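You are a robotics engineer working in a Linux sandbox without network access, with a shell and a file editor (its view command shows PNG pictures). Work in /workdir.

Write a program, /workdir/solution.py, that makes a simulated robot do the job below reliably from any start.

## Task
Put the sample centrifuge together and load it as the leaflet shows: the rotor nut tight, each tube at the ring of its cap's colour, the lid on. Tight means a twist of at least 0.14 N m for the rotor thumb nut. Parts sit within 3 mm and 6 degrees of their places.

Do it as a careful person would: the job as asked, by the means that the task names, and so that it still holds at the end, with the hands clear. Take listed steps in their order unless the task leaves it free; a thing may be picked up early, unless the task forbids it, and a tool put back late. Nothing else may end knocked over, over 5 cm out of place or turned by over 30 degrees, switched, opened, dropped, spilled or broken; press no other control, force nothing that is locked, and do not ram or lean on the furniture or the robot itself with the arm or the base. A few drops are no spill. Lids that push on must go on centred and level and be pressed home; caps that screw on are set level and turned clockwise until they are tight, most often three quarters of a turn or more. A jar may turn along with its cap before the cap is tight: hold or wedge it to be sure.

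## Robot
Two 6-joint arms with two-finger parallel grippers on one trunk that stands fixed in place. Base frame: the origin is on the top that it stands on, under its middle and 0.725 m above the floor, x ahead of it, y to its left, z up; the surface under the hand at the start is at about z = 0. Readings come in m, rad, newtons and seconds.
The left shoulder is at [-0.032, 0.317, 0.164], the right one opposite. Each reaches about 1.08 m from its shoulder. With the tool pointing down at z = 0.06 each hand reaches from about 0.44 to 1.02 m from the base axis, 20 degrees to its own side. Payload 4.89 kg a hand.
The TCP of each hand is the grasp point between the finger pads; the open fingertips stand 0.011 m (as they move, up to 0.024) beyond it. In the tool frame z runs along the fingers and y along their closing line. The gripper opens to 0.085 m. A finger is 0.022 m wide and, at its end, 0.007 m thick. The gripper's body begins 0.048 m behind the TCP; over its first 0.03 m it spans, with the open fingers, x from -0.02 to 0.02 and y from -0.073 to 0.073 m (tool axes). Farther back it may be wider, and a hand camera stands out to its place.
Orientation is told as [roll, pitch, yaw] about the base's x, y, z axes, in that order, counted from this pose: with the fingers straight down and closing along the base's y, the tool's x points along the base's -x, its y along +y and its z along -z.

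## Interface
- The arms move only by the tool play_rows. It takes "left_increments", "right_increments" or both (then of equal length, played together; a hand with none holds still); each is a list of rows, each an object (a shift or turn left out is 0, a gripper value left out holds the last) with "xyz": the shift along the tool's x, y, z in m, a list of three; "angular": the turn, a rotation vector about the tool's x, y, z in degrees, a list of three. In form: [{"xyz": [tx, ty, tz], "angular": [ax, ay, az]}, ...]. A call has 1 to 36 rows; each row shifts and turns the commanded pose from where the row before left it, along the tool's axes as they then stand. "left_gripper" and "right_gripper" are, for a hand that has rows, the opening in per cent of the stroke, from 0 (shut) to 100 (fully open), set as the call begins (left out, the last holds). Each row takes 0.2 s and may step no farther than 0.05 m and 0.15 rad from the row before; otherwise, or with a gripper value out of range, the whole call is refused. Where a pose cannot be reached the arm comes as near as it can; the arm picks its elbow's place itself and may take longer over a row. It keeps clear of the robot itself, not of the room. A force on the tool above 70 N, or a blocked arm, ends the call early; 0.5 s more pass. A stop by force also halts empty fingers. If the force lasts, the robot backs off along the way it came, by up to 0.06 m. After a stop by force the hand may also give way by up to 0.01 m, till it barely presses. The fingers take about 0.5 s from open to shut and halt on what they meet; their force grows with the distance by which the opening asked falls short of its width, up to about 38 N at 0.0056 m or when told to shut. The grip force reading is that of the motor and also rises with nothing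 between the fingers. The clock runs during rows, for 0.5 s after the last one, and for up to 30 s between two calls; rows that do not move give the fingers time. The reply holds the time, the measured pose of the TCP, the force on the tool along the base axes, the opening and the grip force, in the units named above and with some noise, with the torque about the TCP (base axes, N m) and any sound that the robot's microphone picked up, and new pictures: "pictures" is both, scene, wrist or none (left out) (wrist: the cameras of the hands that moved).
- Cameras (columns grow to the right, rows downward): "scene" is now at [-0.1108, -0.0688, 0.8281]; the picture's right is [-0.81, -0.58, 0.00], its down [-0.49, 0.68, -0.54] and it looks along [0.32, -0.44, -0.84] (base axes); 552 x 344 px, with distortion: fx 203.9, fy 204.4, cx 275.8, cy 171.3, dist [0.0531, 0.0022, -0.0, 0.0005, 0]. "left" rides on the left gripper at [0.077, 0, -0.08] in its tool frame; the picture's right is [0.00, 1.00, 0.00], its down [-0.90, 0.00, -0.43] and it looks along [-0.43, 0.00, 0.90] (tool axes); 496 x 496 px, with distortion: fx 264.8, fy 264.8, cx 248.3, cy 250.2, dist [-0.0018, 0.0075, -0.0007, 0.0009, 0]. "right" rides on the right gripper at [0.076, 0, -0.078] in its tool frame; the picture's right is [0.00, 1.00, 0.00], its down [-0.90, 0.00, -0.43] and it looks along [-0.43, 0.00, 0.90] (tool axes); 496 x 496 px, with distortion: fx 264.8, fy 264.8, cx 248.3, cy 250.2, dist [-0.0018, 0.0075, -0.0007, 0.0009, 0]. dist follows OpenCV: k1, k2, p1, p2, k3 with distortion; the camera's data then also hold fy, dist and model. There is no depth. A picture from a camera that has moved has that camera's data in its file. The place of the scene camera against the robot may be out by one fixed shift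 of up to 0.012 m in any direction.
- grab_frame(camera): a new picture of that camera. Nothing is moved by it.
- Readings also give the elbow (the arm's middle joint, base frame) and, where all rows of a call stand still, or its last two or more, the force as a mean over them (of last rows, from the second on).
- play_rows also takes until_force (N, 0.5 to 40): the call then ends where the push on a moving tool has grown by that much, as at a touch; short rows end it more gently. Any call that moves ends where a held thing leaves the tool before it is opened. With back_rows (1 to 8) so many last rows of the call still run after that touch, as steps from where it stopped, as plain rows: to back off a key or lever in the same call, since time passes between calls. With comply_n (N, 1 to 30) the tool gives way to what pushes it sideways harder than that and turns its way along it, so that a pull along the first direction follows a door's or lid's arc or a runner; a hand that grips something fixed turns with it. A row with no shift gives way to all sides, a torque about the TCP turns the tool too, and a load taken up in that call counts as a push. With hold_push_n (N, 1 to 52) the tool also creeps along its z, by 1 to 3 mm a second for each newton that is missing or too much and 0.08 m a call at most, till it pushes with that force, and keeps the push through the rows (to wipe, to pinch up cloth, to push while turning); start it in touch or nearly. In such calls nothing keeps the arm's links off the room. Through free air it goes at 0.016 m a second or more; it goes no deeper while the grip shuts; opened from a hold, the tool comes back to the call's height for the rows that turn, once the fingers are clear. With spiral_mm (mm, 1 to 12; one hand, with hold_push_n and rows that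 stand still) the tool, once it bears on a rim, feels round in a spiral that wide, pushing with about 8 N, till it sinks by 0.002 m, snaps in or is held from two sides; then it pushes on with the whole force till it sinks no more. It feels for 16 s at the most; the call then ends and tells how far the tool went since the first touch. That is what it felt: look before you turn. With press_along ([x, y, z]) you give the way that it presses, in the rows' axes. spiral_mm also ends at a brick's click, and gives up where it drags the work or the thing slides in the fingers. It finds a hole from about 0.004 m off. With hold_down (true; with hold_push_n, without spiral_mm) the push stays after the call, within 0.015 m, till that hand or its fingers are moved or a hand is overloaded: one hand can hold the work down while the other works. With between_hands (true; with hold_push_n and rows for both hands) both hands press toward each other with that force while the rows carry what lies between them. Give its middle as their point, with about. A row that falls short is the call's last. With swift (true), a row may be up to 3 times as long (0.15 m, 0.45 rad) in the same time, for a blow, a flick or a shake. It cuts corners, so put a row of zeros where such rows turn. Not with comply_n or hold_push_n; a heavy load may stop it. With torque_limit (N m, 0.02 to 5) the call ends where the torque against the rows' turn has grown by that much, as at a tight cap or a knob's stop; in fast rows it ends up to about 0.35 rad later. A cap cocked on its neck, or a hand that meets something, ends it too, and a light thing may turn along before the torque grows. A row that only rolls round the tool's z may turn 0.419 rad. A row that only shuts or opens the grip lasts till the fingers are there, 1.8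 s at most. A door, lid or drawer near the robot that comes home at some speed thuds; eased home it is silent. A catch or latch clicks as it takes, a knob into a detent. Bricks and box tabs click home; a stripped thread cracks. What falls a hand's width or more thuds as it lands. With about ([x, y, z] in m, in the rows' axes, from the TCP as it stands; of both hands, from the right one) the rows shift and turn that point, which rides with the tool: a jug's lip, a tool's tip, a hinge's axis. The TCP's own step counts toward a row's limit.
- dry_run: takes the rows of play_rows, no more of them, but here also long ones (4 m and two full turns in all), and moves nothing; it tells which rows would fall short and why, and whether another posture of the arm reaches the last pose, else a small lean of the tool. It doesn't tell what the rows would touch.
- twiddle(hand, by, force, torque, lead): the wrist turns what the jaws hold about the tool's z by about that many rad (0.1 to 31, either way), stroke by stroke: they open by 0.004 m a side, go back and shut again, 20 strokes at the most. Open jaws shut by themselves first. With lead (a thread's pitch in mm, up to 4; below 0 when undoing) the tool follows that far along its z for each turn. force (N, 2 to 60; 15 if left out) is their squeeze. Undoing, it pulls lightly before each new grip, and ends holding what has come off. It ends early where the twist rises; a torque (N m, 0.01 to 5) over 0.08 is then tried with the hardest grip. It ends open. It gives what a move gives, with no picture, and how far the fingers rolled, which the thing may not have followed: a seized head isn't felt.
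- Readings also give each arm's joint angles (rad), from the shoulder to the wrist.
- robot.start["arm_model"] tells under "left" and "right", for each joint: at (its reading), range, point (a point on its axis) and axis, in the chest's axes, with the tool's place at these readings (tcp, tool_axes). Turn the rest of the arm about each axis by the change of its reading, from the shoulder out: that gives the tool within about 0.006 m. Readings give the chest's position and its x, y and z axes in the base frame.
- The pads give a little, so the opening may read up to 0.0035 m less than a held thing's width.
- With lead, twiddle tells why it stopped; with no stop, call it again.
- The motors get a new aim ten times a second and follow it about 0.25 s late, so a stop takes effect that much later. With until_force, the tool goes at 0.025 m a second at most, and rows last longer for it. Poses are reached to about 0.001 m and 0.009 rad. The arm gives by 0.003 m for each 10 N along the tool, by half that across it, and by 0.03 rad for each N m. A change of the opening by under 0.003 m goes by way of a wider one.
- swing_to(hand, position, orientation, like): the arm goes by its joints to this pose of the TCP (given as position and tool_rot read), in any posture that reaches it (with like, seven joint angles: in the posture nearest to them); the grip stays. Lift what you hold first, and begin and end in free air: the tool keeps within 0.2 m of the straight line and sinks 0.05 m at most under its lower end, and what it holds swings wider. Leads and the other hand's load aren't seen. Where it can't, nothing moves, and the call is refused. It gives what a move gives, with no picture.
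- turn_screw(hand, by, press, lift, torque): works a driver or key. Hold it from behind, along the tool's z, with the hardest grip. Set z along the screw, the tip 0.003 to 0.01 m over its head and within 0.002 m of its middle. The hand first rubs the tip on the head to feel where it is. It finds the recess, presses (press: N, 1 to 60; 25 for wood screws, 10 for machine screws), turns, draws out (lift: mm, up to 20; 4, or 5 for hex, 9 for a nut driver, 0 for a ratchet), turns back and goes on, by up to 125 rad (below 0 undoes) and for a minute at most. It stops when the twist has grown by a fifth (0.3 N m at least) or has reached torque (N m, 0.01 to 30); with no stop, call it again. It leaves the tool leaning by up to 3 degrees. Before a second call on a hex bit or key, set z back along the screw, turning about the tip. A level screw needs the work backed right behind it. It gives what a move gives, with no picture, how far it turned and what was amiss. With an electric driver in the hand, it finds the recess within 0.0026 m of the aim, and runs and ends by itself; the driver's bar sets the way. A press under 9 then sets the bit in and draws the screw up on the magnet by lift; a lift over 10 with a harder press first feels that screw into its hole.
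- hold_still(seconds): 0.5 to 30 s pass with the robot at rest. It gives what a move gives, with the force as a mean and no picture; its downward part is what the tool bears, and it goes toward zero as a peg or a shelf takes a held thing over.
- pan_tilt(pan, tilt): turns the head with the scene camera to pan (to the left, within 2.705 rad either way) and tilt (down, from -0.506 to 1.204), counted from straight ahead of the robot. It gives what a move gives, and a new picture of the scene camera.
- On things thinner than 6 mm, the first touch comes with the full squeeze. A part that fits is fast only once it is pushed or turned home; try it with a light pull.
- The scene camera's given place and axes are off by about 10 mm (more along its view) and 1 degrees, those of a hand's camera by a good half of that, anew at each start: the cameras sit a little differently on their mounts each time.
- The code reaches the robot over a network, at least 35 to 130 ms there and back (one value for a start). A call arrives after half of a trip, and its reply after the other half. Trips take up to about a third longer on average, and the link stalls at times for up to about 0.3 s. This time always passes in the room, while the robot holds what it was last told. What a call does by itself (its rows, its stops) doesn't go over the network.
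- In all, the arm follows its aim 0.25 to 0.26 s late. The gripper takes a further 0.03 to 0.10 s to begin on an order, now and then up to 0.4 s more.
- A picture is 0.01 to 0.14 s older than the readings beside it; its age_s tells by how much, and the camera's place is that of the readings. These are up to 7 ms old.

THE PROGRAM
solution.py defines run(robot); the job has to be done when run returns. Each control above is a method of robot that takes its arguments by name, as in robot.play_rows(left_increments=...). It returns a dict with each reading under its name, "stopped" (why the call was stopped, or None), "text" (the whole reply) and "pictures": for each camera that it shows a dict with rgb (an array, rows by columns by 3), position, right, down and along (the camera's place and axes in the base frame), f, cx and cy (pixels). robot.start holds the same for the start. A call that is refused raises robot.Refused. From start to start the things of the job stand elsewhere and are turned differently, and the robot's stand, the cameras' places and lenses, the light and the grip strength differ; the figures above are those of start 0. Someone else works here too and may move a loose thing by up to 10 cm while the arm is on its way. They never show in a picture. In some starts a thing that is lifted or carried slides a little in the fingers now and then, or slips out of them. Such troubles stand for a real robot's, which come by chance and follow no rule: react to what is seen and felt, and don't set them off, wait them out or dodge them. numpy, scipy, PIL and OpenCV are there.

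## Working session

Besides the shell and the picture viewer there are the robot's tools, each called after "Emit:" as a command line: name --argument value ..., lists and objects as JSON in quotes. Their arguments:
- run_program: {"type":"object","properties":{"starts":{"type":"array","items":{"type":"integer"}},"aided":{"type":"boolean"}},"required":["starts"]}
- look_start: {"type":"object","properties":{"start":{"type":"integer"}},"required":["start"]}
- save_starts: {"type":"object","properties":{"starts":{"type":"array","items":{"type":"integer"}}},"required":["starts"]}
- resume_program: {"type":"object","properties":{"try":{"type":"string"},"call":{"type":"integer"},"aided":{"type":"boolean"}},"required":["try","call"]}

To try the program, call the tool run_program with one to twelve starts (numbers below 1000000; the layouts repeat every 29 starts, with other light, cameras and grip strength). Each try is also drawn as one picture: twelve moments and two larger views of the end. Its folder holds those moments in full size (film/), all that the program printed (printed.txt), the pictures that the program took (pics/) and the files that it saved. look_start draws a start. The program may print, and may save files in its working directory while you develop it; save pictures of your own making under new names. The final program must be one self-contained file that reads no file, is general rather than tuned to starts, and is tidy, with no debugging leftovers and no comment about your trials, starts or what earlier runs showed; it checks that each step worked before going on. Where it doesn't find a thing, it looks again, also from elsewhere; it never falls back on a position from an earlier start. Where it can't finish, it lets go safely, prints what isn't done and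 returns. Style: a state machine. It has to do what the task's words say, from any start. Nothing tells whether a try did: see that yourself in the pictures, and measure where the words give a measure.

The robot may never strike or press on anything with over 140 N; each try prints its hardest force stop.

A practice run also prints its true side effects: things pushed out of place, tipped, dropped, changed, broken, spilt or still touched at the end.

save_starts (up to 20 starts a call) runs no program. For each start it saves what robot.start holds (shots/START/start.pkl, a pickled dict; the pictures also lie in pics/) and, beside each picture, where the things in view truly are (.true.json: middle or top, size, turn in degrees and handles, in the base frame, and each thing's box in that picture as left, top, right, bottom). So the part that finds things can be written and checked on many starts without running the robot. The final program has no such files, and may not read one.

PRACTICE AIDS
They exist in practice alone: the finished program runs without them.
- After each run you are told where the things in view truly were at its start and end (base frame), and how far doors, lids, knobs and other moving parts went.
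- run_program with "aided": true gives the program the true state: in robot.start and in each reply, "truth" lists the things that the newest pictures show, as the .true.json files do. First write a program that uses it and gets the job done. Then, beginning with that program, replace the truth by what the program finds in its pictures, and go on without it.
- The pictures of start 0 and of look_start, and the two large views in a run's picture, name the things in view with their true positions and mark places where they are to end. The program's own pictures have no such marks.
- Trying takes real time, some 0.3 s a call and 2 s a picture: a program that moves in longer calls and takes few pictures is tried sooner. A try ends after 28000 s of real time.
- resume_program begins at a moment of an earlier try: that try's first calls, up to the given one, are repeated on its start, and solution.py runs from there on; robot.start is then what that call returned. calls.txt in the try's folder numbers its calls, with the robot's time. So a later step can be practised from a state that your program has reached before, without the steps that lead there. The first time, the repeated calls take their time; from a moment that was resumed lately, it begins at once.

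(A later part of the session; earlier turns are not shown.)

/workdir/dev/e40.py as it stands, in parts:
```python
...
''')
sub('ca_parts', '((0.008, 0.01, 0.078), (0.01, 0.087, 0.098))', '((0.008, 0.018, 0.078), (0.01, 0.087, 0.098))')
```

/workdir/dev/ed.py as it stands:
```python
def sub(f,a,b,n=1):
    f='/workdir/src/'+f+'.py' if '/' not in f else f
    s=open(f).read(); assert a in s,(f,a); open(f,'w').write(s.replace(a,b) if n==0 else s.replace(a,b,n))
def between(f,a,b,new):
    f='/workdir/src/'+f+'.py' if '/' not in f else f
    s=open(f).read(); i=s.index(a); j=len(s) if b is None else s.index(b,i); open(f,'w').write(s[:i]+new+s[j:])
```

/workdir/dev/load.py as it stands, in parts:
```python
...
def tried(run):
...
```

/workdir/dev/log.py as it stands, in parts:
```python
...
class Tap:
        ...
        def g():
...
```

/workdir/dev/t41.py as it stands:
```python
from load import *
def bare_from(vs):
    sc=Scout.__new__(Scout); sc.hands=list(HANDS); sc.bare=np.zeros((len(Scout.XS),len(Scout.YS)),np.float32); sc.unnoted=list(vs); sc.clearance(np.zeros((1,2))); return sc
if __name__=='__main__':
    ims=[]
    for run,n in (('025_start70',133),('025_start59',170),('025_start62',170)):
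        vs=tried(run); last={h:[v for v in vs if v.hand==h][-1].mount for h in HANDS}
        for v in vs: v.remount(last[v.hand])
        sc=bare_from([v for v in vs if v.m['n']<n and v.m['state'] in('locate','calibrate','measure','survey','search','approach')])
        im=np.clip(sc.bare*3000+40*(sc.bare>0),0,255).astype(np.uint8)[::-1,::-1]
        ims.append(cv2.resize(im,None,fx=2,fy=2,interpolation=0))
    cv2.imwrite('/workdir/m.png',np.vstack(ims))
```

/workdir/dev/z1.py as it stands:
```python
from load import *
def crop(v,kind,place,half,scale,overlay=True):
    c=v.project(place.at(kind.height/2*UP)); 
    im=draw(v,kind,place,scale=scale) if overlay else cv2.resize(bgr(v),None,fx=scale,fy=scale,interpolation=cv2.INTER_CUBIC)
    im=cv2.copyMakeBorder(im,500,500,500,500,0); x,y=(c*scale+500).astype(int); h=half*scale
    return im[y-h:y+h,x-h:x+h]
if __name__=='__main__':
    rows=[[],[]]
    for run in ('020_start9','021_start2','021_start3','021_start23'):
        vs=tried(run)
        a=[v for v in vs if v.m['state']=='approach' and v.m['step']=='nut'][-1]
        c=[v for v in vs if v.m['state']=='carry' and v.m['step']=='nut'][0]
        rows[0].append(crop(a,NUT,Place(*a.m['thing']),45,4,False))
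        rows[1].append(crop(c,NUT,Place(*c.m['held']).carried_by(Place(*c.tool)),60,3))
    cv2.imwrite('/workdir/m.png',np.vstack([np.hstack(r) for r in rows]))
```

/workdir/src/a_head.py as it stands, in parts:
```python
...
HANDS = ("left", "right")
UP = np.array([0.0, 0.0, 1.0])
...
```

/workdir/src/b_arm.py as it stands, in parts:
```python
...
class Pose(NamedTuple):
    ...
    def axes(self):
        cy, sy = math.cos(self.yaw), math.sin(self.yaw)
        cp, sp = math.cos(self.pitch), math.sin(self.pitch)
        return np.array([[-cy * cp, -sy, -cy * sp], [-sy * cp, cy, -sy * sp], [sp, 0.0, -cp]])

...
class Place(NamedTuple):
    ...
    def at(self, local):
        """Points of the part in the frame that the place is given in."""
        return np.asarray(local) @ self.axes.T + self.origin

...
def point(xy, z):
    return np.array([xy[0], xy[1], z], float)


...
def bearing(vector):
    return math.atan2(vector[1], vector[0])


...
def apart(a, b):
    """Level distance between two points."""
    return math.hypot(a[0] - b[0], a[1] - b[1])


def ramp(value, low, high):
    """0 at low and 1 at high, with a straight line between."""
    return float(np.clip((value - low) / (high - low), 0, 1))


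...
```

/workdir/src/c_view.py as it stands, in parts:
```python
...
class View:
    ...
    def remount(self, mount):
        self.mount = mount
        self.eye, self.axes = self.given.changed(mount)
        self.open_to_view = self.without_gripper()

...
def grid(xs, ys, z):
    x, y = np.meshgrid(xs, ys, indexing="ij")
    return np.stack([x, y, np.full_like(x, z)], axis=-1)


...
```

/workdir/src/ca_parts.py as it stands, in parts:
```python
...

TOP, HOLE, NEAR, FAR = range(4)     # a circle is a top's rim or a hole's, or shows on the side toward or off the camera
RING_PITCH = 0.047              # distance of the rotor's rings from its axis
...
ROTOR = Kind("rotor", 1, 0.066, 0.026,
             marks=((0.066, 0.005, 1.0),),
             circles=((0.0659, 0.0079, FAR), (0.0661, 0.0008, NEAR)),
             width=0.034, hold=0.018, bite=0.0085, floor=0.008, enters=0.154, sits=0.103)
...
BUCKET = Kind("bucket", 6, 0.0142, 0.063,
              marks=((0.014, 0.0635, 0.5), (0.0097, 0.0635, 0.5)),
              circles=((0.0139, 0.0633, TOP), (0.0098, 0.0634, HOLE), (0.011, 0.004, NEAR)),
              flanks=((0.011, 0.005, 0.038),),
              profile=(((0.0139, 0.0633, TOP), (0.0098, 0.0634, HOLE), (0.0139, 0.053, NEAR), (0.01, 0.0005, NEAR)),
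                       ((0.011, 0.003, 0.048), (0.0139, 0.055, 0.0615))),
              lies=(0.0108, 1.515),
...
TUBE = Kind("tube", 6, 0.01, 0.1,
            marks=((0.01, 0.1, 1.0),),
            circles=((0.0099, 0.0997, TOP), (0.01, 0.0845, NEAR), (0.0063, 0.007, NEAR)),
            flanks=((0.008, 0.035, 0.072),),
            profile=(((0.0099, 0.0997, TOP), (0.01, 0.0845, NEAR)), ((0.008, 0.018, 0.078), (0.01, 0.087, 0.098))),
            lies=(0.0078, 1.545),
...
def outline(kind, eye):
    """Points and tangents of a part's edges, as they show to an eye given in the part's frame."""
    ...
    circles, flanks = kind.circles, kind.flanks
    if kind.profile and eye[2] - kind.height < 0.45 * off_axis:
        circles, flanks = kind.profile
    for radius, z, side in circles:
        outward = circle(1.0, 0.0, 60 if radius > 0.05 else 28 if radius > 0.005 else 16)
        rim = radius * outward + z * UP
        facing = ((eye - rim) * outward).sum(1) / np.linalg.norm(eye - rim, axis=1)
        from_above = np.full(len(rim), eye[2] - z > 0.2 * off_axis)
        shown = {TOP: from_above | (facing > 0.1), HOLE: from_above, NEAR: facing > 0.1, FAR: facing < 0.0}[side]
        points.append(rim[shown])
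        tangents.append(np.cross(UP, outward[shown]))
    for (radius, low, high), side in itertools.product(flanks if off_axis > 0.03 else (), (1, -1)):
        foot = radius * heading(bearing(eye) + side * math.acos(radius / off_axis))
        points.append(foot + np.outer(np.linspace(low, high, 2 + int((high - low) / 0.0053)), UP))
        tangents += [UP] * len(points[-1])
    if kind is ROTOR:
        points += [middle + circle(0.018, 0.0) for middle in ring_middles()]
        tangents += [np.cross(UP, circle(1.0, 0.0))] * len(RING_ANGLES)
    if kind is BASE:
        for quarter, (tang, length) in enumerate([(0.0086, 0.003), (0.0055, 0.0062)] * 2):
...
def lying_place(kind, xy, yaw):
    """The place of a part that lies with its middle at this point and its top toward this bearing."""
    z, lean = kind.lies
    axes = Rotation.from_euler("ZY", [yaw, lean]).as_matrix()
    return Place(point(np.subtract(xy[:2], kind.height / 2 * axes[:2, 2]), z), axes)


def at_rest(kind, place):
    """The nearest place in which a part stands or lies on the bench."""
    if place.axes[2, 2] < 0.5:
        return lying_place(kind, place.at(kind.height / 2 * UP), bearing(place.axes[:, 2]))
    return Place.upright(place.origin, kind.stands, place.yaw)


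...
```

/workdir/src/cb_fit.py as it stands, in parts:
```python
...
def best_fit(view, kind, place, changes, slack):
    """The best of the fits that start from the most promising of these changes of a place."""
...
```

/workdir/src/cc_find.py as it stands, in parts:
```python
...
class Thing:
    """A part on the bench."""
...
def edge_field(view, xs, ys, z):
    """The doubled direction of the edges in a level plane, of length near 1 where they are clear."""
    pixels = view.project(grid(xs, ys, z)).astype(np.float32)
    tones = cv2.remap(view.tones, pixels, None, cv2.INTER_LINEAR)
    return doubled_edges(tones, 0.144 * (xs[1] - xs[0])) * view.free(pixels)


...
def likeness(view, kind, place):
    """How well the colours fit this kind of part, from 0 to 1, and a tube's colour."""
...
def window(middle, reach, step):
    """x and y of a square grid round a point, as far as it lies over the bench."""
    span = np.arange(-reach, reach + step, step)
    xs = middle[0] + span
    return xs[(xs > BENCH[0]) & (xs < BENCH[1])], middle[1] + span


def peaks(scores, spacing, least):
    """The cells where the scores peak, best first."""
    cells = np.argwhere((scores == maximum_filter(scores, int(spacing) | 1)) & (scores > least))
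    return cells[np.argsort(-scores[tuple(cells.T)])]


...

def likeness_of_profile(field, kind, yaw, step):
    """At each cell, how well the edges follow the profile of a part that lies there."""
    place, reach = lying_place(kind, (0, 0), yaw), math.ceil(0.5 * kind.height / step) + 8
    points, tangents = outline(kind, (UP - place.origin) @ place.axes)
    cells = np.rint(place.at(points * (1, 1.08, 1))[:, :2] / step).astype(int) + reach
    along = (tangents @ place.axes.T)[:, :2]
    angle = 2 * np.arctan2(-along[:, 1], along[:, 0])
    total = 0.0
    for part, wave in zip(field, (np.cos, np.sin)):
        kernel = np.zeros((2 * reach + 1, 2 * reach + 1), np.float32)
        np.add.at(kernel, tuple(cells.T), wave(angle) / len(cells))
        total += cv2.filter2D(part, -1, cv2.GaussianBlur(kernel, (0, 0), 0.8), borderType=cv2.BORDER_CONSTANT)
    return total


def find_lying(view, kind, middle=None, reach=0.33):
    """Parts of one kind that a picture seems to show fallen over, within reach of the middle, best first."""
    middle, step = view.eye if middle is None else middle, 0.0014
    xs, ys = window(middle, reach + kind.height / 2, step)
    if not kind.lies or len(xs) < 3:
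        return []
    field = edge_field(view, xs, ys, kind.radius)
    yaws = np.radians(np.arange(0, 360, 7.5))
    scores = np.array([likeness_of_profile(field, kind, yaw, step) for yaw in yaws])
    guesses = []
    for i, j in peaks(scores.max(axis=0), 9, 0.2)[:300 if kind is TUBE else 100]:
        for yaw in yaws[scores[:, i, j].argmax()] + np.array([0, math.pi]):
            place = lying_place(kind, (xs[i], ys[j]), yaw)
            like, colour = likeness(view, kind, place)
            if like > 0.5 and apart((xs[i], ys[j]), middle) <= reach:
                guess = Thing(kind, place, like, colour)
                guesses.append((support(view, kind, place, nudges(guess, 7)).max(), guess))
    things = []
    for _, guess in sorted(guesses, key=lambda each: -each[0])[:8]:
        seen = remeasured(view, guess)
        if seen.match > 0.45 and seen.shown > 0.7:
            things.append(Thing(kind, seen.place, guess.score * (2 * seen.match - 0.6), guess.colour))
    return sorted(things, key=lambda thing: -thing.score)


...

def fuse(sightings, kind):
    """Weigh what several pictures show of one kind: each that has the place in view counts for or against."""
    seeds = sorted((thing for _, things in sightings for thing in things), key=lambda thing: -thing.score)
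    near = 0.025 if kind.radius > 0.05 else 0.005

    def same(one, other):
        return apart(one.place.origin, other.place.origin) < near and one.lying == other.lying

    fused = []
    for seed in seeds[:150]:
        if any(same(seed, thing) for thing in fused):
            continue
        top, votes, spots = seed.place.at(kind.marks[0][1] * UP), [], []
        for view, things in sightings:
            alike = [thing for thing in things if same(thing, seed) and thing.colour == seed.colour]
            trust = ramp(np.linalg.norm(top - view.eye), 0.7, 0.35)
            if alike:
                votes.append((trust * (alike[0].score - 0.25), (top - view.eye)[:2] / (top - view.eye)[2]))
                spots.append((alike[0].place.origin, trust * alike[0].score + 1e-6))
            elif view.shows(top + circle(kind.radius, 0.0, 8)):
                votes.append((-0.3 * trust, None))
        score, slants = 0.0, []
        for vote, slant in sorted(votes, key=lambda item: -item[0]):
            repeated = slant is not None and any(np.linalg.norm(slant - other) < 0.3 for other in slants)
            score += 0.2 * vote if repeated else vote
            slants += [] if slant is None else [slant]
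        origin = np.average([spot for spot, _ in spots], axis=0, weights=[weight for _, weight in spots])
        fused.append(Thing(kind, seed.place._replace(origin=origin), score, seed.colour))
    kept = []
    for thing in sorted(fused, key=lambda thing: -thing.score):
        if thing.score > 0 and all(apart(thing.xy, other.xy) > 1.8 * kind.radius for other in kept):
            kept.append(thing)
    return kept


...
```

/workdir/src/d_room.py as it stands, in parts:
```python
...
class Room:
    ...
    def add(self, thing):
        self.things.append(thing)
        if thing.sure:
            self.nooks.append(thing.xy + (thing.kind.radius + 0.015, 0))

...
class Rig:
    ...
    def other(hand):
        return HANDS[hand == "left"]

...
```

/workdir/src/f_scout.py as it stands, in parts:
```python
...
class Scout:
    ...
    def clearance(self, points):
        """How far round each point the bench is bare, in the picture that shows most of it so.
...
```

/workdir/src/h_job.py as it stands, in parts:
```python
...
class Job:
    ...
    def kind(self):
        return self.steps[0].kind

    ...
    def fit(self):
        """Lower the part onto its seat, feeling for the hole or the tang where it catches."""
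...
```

View /workdir/m.png

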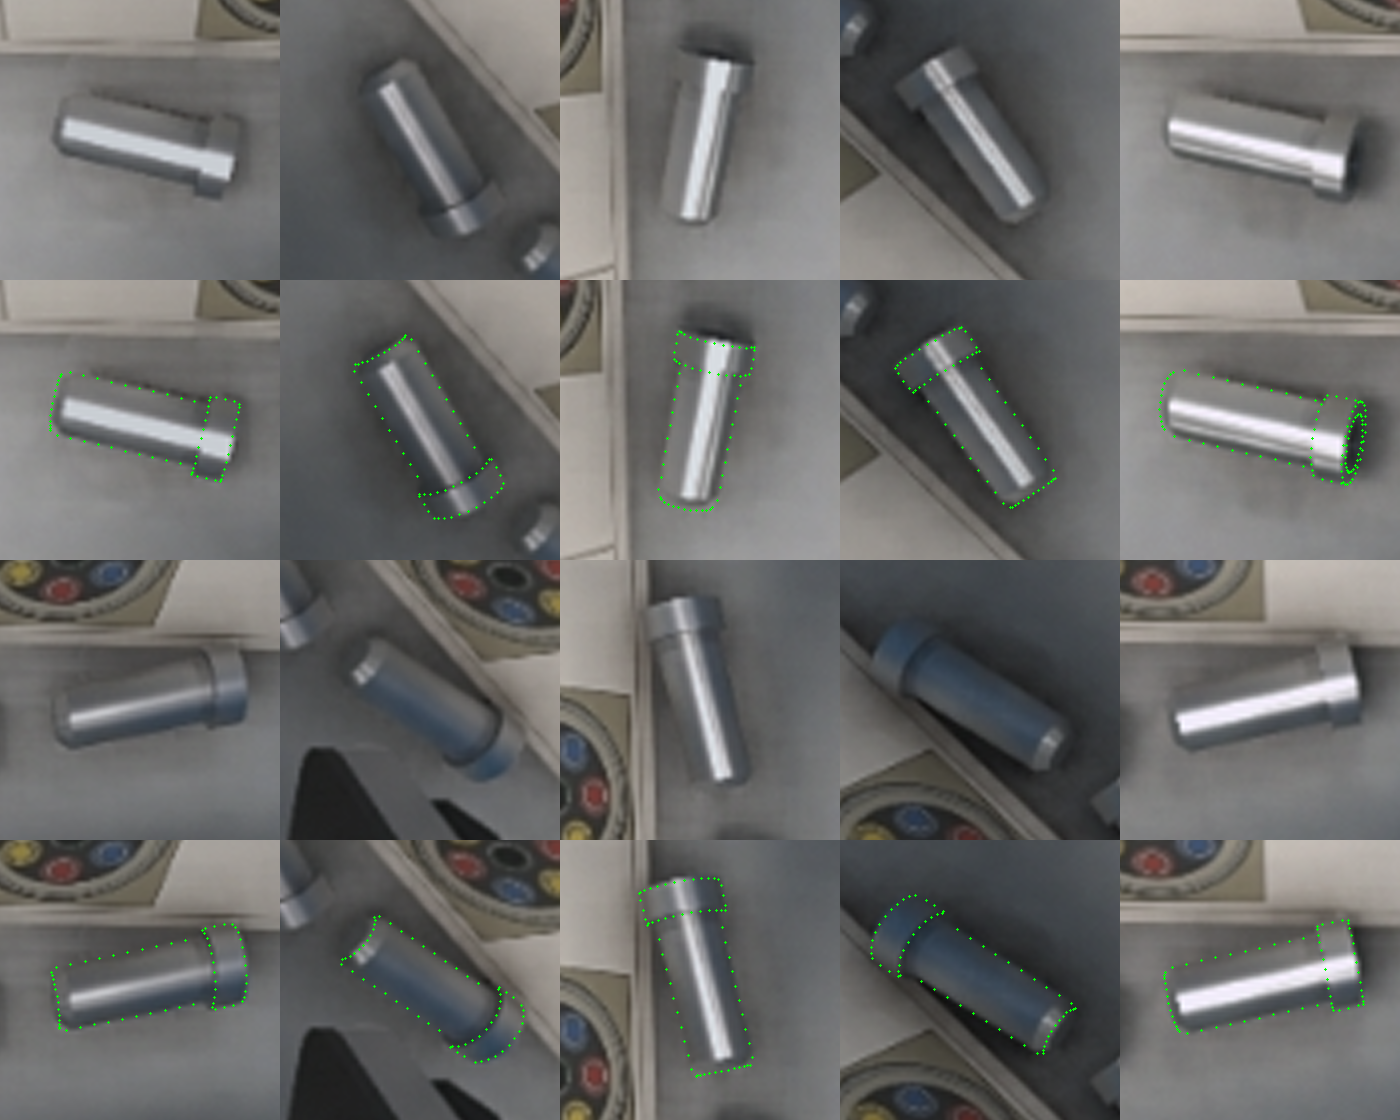

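```bash
cd /workdir/dev; cat > e42.py <<'EOF'
from ed import *
sub('ca_parts','TOP, HOLE, NEAR, FAR = range(4)     # a circle is a top\'s rim or a hole\'s, or shows on the side toward or off the camera',
 'TOP, FOOT, HOLE, NEAR, FAR = range(5)   # a circle is the rim of a top, foot or hole, or shows toward or off the camera')
sub('ca_parts','''(0.0139, 0.053, NEAR), (0.01, 0.0005, NEAR)),
                       ((0.011, 0.003, 0.048)''','''(0.0139, 0.053, NEAR), (0.0072, 0.0, FOOT)),
                       ((0.011, 0.005, 0.048)''')
sub('ca_parts','''        shown = {TOP: from_above | (facing > 0.1), HOLE: from_above, NEAR: facing > 0.1, FAR: facing < 0.0}[side]
''','''        shown = {TOP: from_above | (facing > 0.1), FOOT: (z - eye[2] > 0.2 * off_axis) | (facing > 0.1),
                 HOLE: from_above, NEAR: facing > 0.1, FAR: facing < 0.0}[side]
''')
sub('ca_parts','flanks if off_axis > 0.03 else ()','flanks if off_axis > 0.02 else ()')
between('cc_find','def likeness_of_profile','def find_lying','''def likeness_of_profile(field, kind, yaw, step):
    """At each cell, how well the edges follow a part that lies there: its profile, and streaks that end with it."""
    place, reach = lying_place(kind, (0, 0), yaw), math.ceil((0.5 * kind.height + 0.03) / step)
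    points, tangents = outline(kind, (UP - place.origin) @ place.axes)
    groups = [(1.0, points * (1, 1.08, 1), tangents)]
    for weight, low, high in ((0.6, 0.005, kind.height - 0.005), (-0.25, -0.02, -0.005),
                              (-0.25, kind.height + 0.005, kind.height + 0.02)):
        streaks = np.mgrid[0:1, -0.01:0.01:15j, low:high:40j].reshape(3, -1).T
        groups.append((weight, streaks, np.tile(UP, (len(streaks), 1))))
    kernel = np.zeros((2 * reach + 1, 2 * reach + 1), np.complex64)
    for weight, points, tangents in groups:
        cells, along = np.rint(place.at(points)[:, :2] / step).astype(int) + reach, tangents @ place.axes.T
        np.add.at(kernel, tuple(cells.T), weight * np.exp(2j * np.arctan2(-along[:, 1], along[:, 0])) / len(cells))
    return sum(cv2.filter2D(part, -1, cv2.GaussianBlur(wave, (0, 0), 0.8), borderType=cv2.BORDER_CONSTANT)
               for part, wave in zip(field, (kernel.real, kernel.imag)))


''')
EOF
python3 e42.py; python3 t42.py
```

```text
136 291 [[0], [3]] [[(12, 0.37), (25, 0.31)], [(9, 0.37), (14, 0.36)]] [(0.53, (0.48, 0.09)), (0.51, (0.49, 0.09)), (0.51, (0.52, -0.29)), (0.48, (0.3, 0.06)), (0.46, (0.48, 0.09))]
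138 326 [[0], [1]] [[(5, 0.33), (13, 0.3)], [(6, 0.33), (9, 0.32)]] [(0.51, 'T'), (0.5, (0.49, 0.09)), (0.49, 'T'), (0.45, (0.49, -0.2)), (0.44, (0.37, -0.2))]
141 299 [[0], [2]] [[(0, 0.38), (21, 0.26)], [(3, 0.36), (5, 0.34)]] [(0.49, (0.45, -0.09)), (0.49, (0.34, -0.23)), (0.47, (0.36, -0.2)), (0.45, (0.49, 0.08)), (0.42, 'T')]
143 270 [[1], [0]] [[(4, 0.4), (26, 0.29)], [(6, 0.37), (16, 0.32)]] [(0.64, (0.47, -0.08)), (0.49, (0.5, -0.2)), (0.43, (0.47, -0.08)), (0.43, (0.51, -0.44)), (0.43, (0.31, -0.36))]
151 261 [[0], [1]] [[(7, 0.35), (21, 0.29)], [(19, 0.3), (34, 0.25)]] [(0.75, 'T'), (0.57, (0.45, -0.06)), (0.52, (0.46, -0.09)), (0.52, (0.27, -0.18)), (0.45, (0.49, 0.08))]
153 325 [[0], [1]] [[(1, 0.43), (51, 0.22)], [(6, 0.37), (9, 0.34)]] [(0.91, 'T'), (0.6, 'T'), (0.59, 'T'), (0.51, (0.51, -0.43)), (0.49, (0.49, 0.09))]
156 310 [[0], [1]] [[(15, 0.31), (24, 0.3)], [(0, 0.4), (1, 0.4)]] [(0.8, (0.51, -0.3)), (0.78, (0.51, -0.29)), (0.59, 'T'), (0.58, 'T'), (0.52, (0.49, 0.09))]
162 269 [[0], [1]] [[(3, 0.41), (7, 0.33)], [(8, 0.33), (10, 0.32)]] [(0.86, 'T'), (0.78, 'T'), (0.54, (0.46, -0.09)), (0.54, 'T'), (0.51, 'T')]
251 309 [[0], [2]] [[(16, 0.31), (85, 0.19)], [(0, 0.46), (3, 0.37)]] [(0.79, 'T'), (0.52, 'T'), (0.49, (0.34, -0.33)), (0.47, (0.34, -0.33)), (0.46, (0.52, -0.3))]
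259 292 [[0], [1]] [[(3, 0.34), (8, 0.31)], [(0, 0.37), (1, 0.36)]] [(0.75, 'T'), (0.69, 'T'), (0.62, 'T'), (0.49, (0.5, -0.3)), (0.49, (0.49, -0.2))]
268 241 [[1], [0]] [[(0, 0.38), (2, 0.34)], [(1, 0.36), (14, 0.26)]] [(0.66, 'T'), (0.47, 'T'), (0.46, 'T'), (0.42, (0.26, -0.19)), (0.39, (0.38, -0.18))]
275 276 [[0], [2]] [[(19, 0.3), (70, 0.21)], [(1, 0.48), (2, 0.47)]] [(0.76, 'T'), (0.73, 'T'), (0.72, 'T'), (0.53, (0.34, -0.34)), (0.5, (0.34, -0.34))]
295 245 [[1], [0]] [[(0, 0.4), (7, 0.32)], [(2, 0.34), (4, 0.33)]] [(0.62, 'T'), (0.58, (0.5, -0.29)), (0.56, 'T'), (0.45, 'T'), (0.43, (0.28, -0.18))]
302 290 [[2], [0]] [[(1, 0.39), (11, 0.33)], [(0, 0.43), (4, 0.37)]] [(0.75, 'T'), (0.59, 'T'), (0.59, (0.51, -0.29)), (0.59, 'T'), (0.54, (0.32, -0.18))]
304 277 [[0], [1]] [[(9, 0.32), (87, 0.19)], [(1, 0.44), (2, 0.38)]] [(0.78, 'T'), (0.57, 'T'), (0.48, (0.34, -0.33)), (0.46, (0.23, -0.08)), (0.46, 'T')]
```

```bash
cd /workdir/dev; cat > e43.py <<'EOF'
from ed import *
between('cc_find','def find_lying','def fuse','''def find_lying(view, kind, middle=None, reach=0.33, clearance=None):
    """Parts of one kind that a picture seems to show fallen over, within reach of the middle, best first.

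    clearance tells where the bench was bare before.
    """
    middle, step = view.eye if middle is None else middle, 0.0014
    xs, ys = window(middle, reach + kind.height / 2, step)
    if not kind.lies or len(xs) < 3:
        return []
    field = edge_field(view, xs, ys, kind.radius)
    yaws = np.radians(np.arange(0, 360, 7.5))
    scores = np.array([likeness_of_profile(field, kind, yaw, step) for yaw in yaws])
    best = scores.max(axis=0)
    if clearance:
        best *= np.clip(2 * cv2.blur(np.float32(clearance(grid(xs, ys, 0.0)) > 0), (15, 15)), 0.5, 1)
    things = []
    for i, j in peaks(best, 15, 0.25):
        if len(things) < 6 and apart((xs[i], ys[j]), middle) <= reach:
            place = lying_place(kind, (xs[i], ys[j]), yaws[scores[:, i, j].argmax()])
            like, colour = max(likeness(view, kind, each) for each in (place, reversed_place(kind, place)))
            if like > 0.5:
                seen = remeasured(view, Thing(kind, place, like, colour))
                score = like * float(best[i, j]) * ramp(seen.match, 0.1, 0.7) * (seen.shown > 0.7)
                things.append(Thing(kind, seen.place, score, colour))
    return sorted((thing for thing in things if thing.score > 0.25), key=lambda thing: -thing.score)


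def remeasured(view, thing):
    """The best fit of a thing within a few millimetres of its supposed place; of a lying one, either way round."""
    kind, steps = thing.kind, np.linspace(-0.005, 0.005, 11)
    if thing.lying:
        places = thing.place, reversed_place(kind, thing.place)
        spans, slack = (0, steps, 1.6 * steps, 25 * steps, 0, 0), (0, 0.002, 0.002, 0.06, 0, 0)
    else:
        places = [thing.place]
        spans, slack = (steps, steps, 0, 0, 0, 0), (0.002, 0.002, 0, 0, 0, 0.05 * (kind is ROTOR))
    fits = []
    for place in places:
        seen = best_fit(view, kind, place, np.stack(np.meshgrid(*spans), axis=-1).reshape(-1, 6), slack)
        like, colour = likeness(view, kind, seen.place) if kind is TUBE else (1.0, "")
        fits.append(seen._replace(place=at_rest(kind, seen.place),
                                  match=seen.match * (like > 0 and colour == thing.colour)))
    return max(fits, key=lambda each: each.match)


''')
sub('cc_find','''    near = 0.025 if kind.radius > 0.05 else 0.005

    def same(one, other):
        return apart(one.place.origin, other.place.origin) < near and one.lying == other.lying
''','''
    def same(one, other):
        near = 0.025 if kind.radius > 0.05 else 0.01 if one.lying else 0.005
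        return apart(one.xy, other.xy) < near and one.lying == other.lying
''')
sub('cc_find','spots.append((alike[0].place.origin, trust','spots.append((alike[0].xy, trust')
sub('cc_find','''        origin = np.average([spot for spot, _ in spots], axis=0, weights=[weight for _, weight in spots])
        fused.append(Thing(kind, seed.place._replace(origin=origin), score, seed.colour))
''','''        shift = np.average([spot for spot, _ in spots], axis=0, weights=[weight for _, weight in spots]) - seed.xy
        fused.append(Thing(kind, seed.place._replace(origin=seed.place.origin + point(shift, 0)), score, seed.colour))
''')
sub('ca_parts','''def at_rest(kind, place):''','''def reversed_place(kind, place):
    return lying_place(kind, place.at(kind.height / 2 * UP), bearing(-place.axes[:, 2]))


def at_rest(kind, place):''')
EOF
python3 e43.py; cat > t44.py <<'EOF'
from t41 import *
import time
def go(run,kind,n0,ns,T,base):
    vs=tried(run); last={h:([v for v in vs if v.hand==h] or [vs[0]])[-1].mount for h in HANDS}
    for v in vs: v.remount(last[v.hand])
    sc=bare_from([v for v in vs if v.m['n']<n0 and v.m['state'] in('locate','calibrate','measure','survey','search','approach')])
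    cl=(lambda g: sc.clearance(g)*(np.abs(g[...,:2]-base).max(-1)>0.095)) if n0 else None
    S=[]
    for v in vs:
        if v.m['n'] in ns:
            t0=time.time(); F=find_lying(v,kind,clearance=cl); S.append((v,F))
            print(v.m['n'],v.m['state'],'%.1fs'%(time.time()-t0),[('T' if min(apart(f.xy,t) for t in T)<0.005 else (*np.round(f.xy,3).tolist(),),round(bearing(f.place.axes[:,2]),1),round(float(f.score),2)) for f in F])
    for k in (2,3,5): print('fused',k,[(*np.round(f.xy,3).tolist(),round(bearing(f.place.axes[:,2]),1),round(float(f.score),2)) for f in fuse(S[:k],kind)][:4])
go('025_start70',BUCKET,133,(136,138,141,143,148,151,153,156,162,251,259,268,307,313,319,325),[(0.5,-0.206),(0.508,-0.291)],(0.33,-0.04))
for r in ('022_start35','024_start37'): print([(v.m['n'],v.m['state'][:3]) for v in tried(r) if v.m['state'] in('search','inspect') or r[2]=='4'])
EOF
python3 t44.py; grep -n 'cands\|DROPPED' ../runs/024_start37/log.txt | cut -c1-200; head -12 t27.py
```

```text
136 search 5.4s [('T', -1.8, 0.81), ('T', -1.4, 0.68), ((0.351, -0.208), -0.1, 0.43), ((0.348, -0.193), -3.1, 0.4), ((0.532, 0.112), -0.0, 0.29), ((0.331, -0.209), -0.0, 0.29)]
138 search 4.2s [('T', -1.8, 0.86), ('T', -1.4, 0.54), ((0.295, -0.173), -1.5, 0.38), ((0.082, -0.404), 0.9, 0.36), ((0.273, -0.151), 3.0, 0.32)]
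141 search 4.4s [('T', -1.7, 0.64), ((0.358, -0.205), -3.1, 0.47), ('T', 1.8, 0.37), ((0.225, -0.009), -0.3, 0.35)]
143 search 4.6s [('T', -1.4, 0.7), ('T', -1.8, 0.5), ((0.117, -0.371), 2.9, 0.37), ((0.401, -0.137), 0.2, 0.36), ((0.138, -0.337), -2.7, 0.3)]
148 approach 5.1s [('T', -1.8, 0.84), ('T', -1.4, 0.79), ((0.374, -0.186), 1.4, 0.32), ((0.494, -0.254), 0.0, 0.26)]
151 search 4.8s [('T', -1.8, 0.92), ('T', -1.4, 0.62), ((0.357, 0.06), 0.5, 0.39), ((0.504, -0.25), -0.2, 0.28), ((0.328, -0.243), -3.1, 0.28)]
153 search 4.9s [('T', -1.8, 0.92), ('T', -1.4, 0.71), ((0.544, 0.123), 0.3, 0.32), ((0.442, -0.102), 2.7, 0.27), ((0.499, -0.251), 0.1, 0.26)]
156 search 4.6s [('T', -1.8, 0.85), ((0.358, -0.208), -3.1, 0.5), ((0.491, 0.085), 1.5, 0.39), ((0.454, -0.091), -0.6, 0.32)]
162 search 5.9s [('T', -1.8, 0.98), ('T', -1.4, 0.95), ((0.398, -0.129), -3.1, 0.44), ((0.353, -0.337), -3.0, 0.38), ((0.341, -0.206), 3.0, 0.34), ((0.349, -0.181), -0.2, 0.33)]
251 search 5.4s [('T', -1.8, 0.79), ('T', -1.4, 0.69), ((0.357, -0.202), -3.1, 0.55), ((0.234, -0.071), 1.7, 0.3), ((0.338, -0.365), 0.3, 0.28)]
259 search 5.1s [('T', -1.8, 0.85), ((0.503, -0.292), -1.5, 0.43), ((0.395, -0.13), -0.3, 0.36), ((0.29, 0.063), 1.9, 0.36), ((0.316, 0.071), 1.7, 0.32)]
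268 search 5.8s [('T', -1.4, 0.87), ('T', -1.8, 0.5), ((0.358, -0.194), -1.5, 0.33), ((0.5, -0.247), -0.2, 0.31), ((0.122, -0.324), -2.1, 0.27)]
307 approach 5.1s [('T', -1.4, 1.02)]
313 approach 4.4s [((0.51, -0.296), 1.7, 0.52)]
319 approach 6.0s [('T', -1.8, 0.87), ('T', -1.4, 0.59), ((0.357, -0.206), 3.1, 0.25)]
325 approach 5.8s [('T', -1.4, 0.5)]
fused 2 [(0.5, -0.206, -1.8, 1.02), (0.506, -0.292, -1.4, 0.6), (0.082, -0.404, 0.9, 0.07), (0.532, 0.112, -0.0, 0.02)]
fused 3 [(0.5, -0.206, -1.8, 1.34), (0.507, -0.291, -1.4, 0.69), (0.082, -0.404, 0.9, 0.07), (0.355, -0.207, -3.1, 0.06)]
fused 5 [(0.5, -0.206, -1.8, 1.7), (0.506, -0.292, -1.4, 1.4), (0.117, -0.371, 2.9, 0.07), (0.082, -0.404, 0.9, 0.07)]
[(182, 'sea'), (185, 'sea'), (188, 'sea'), (190, 'sea')]
[(2, 'app'), (7, 'car'), (15, 'che'), (18, 'app'), (23, 'car'), (31, 'che'), (33, 'app'), (43, 'sea'), (46, 'sea'), (48, 'app'), (55, 'car'), (63, 'che'), (66, 'app'), (76, 'sea'), (78, 'app')]
86:  DROPPED at Pose(p=array([0.16, 0.02, 0.15]), yaw=2.198644581471159, pitch=np.float64(-0.35))
95:  cands [(0.3789, -0.3394, np.False_, 1.24), (0.1707, 0.0052, -0.95, np.float64(1.43))]
191:  DROPPED at Pose(p=array([0.18, 0.18, 0.15]), yaw=-0.862101876641025, pitch=np.float64(-0.35))
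198:  cands [(0.1727, 0.1891, -0.88, np.float64(0.9))]
from load import *
import time
vs={v.m['n']:v for v in tried('022_start35')}
ims=[]; S=[]
for n in (182,185,188,190):
    v=vs[n]; t0=time.time(); F=find_lying(v,BUCKET); S.append((v,F+find(v,BUCKET)))
    print(n,'%.1fs'%(time.time()-t0),[(t.xy.round(4).tolist(),round(math.degrees(bearing(t.place.axes[:,2]))),round(t.score,2)) for t in F])
    print('  tube',[(t.xy.round(4).tolist(),t.colour,round(t.score,2)) for t in find_lying(v,TUBE)])
    from z1 import crop
    if F: ims.append(crop(v,BUCKET,F[0].place,40,4))
print([(t.xy.round(4).tolist(),t.lying,round(t.score,2)) for t in fuse(S,BUCKET)])
cv2.imwrite('/workdir/m.png',np.hstack(ims))
```

```bash
cd /workdir/dev; cat > t43.py <<'EOF'
from z1 import *
vs={v.m['n']:v for v in tried('025_start70')}
B=lying_place(BUCKET,(0.508,-0.2915),-1.38)
rows=[[],[]]
for n in (307,313,319,325):
    v=vs[n]; f=fit([v],BUCKET,B,(0, 0.002, 0.002, 0.06, 0, 0),reaches=(3,2,1.5)); r=remeasured(v,Thing(BUCKET,B,1))
    print(n,f.match,Thing(BUCKET,f.place,1).xy,r.match,Thing(BUCKET,r.place,1).xy,bearing(r.place.axes[:,2]))
    rows[0].append(crop(v,BUCKET,f.place,62,3,False)); rows[1].append(crop(v,BUCKET,f.place,62,3,True))
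cv2.imwrite('/workdir/m.png',np.vstack([np.hstack(r) for r in rows]))
EOF
python3 t43.py
```

```text
307 0.8064516129032258 [ 0.5078 -0.2916] 0.8548387096774194 [ 0.5079 -0.2915] -1.3645309781585737
313 0.8709677419354839 [ 0.5079 -0.2919] 0.8870967741935484 [ 0.5079 -0.2919] -1.3764658271825743
319 0.6774193548387096 [ 0.5079 -0.2918] 0.6612903225806451 [ 0.5079 -0.2917] -1.3784953879724158
325 0.7307692307692307 [ 0.5078 -0.2917] 0.7307692307692307 [ 0.5078 -0.2917] -1.3711202517865368
```

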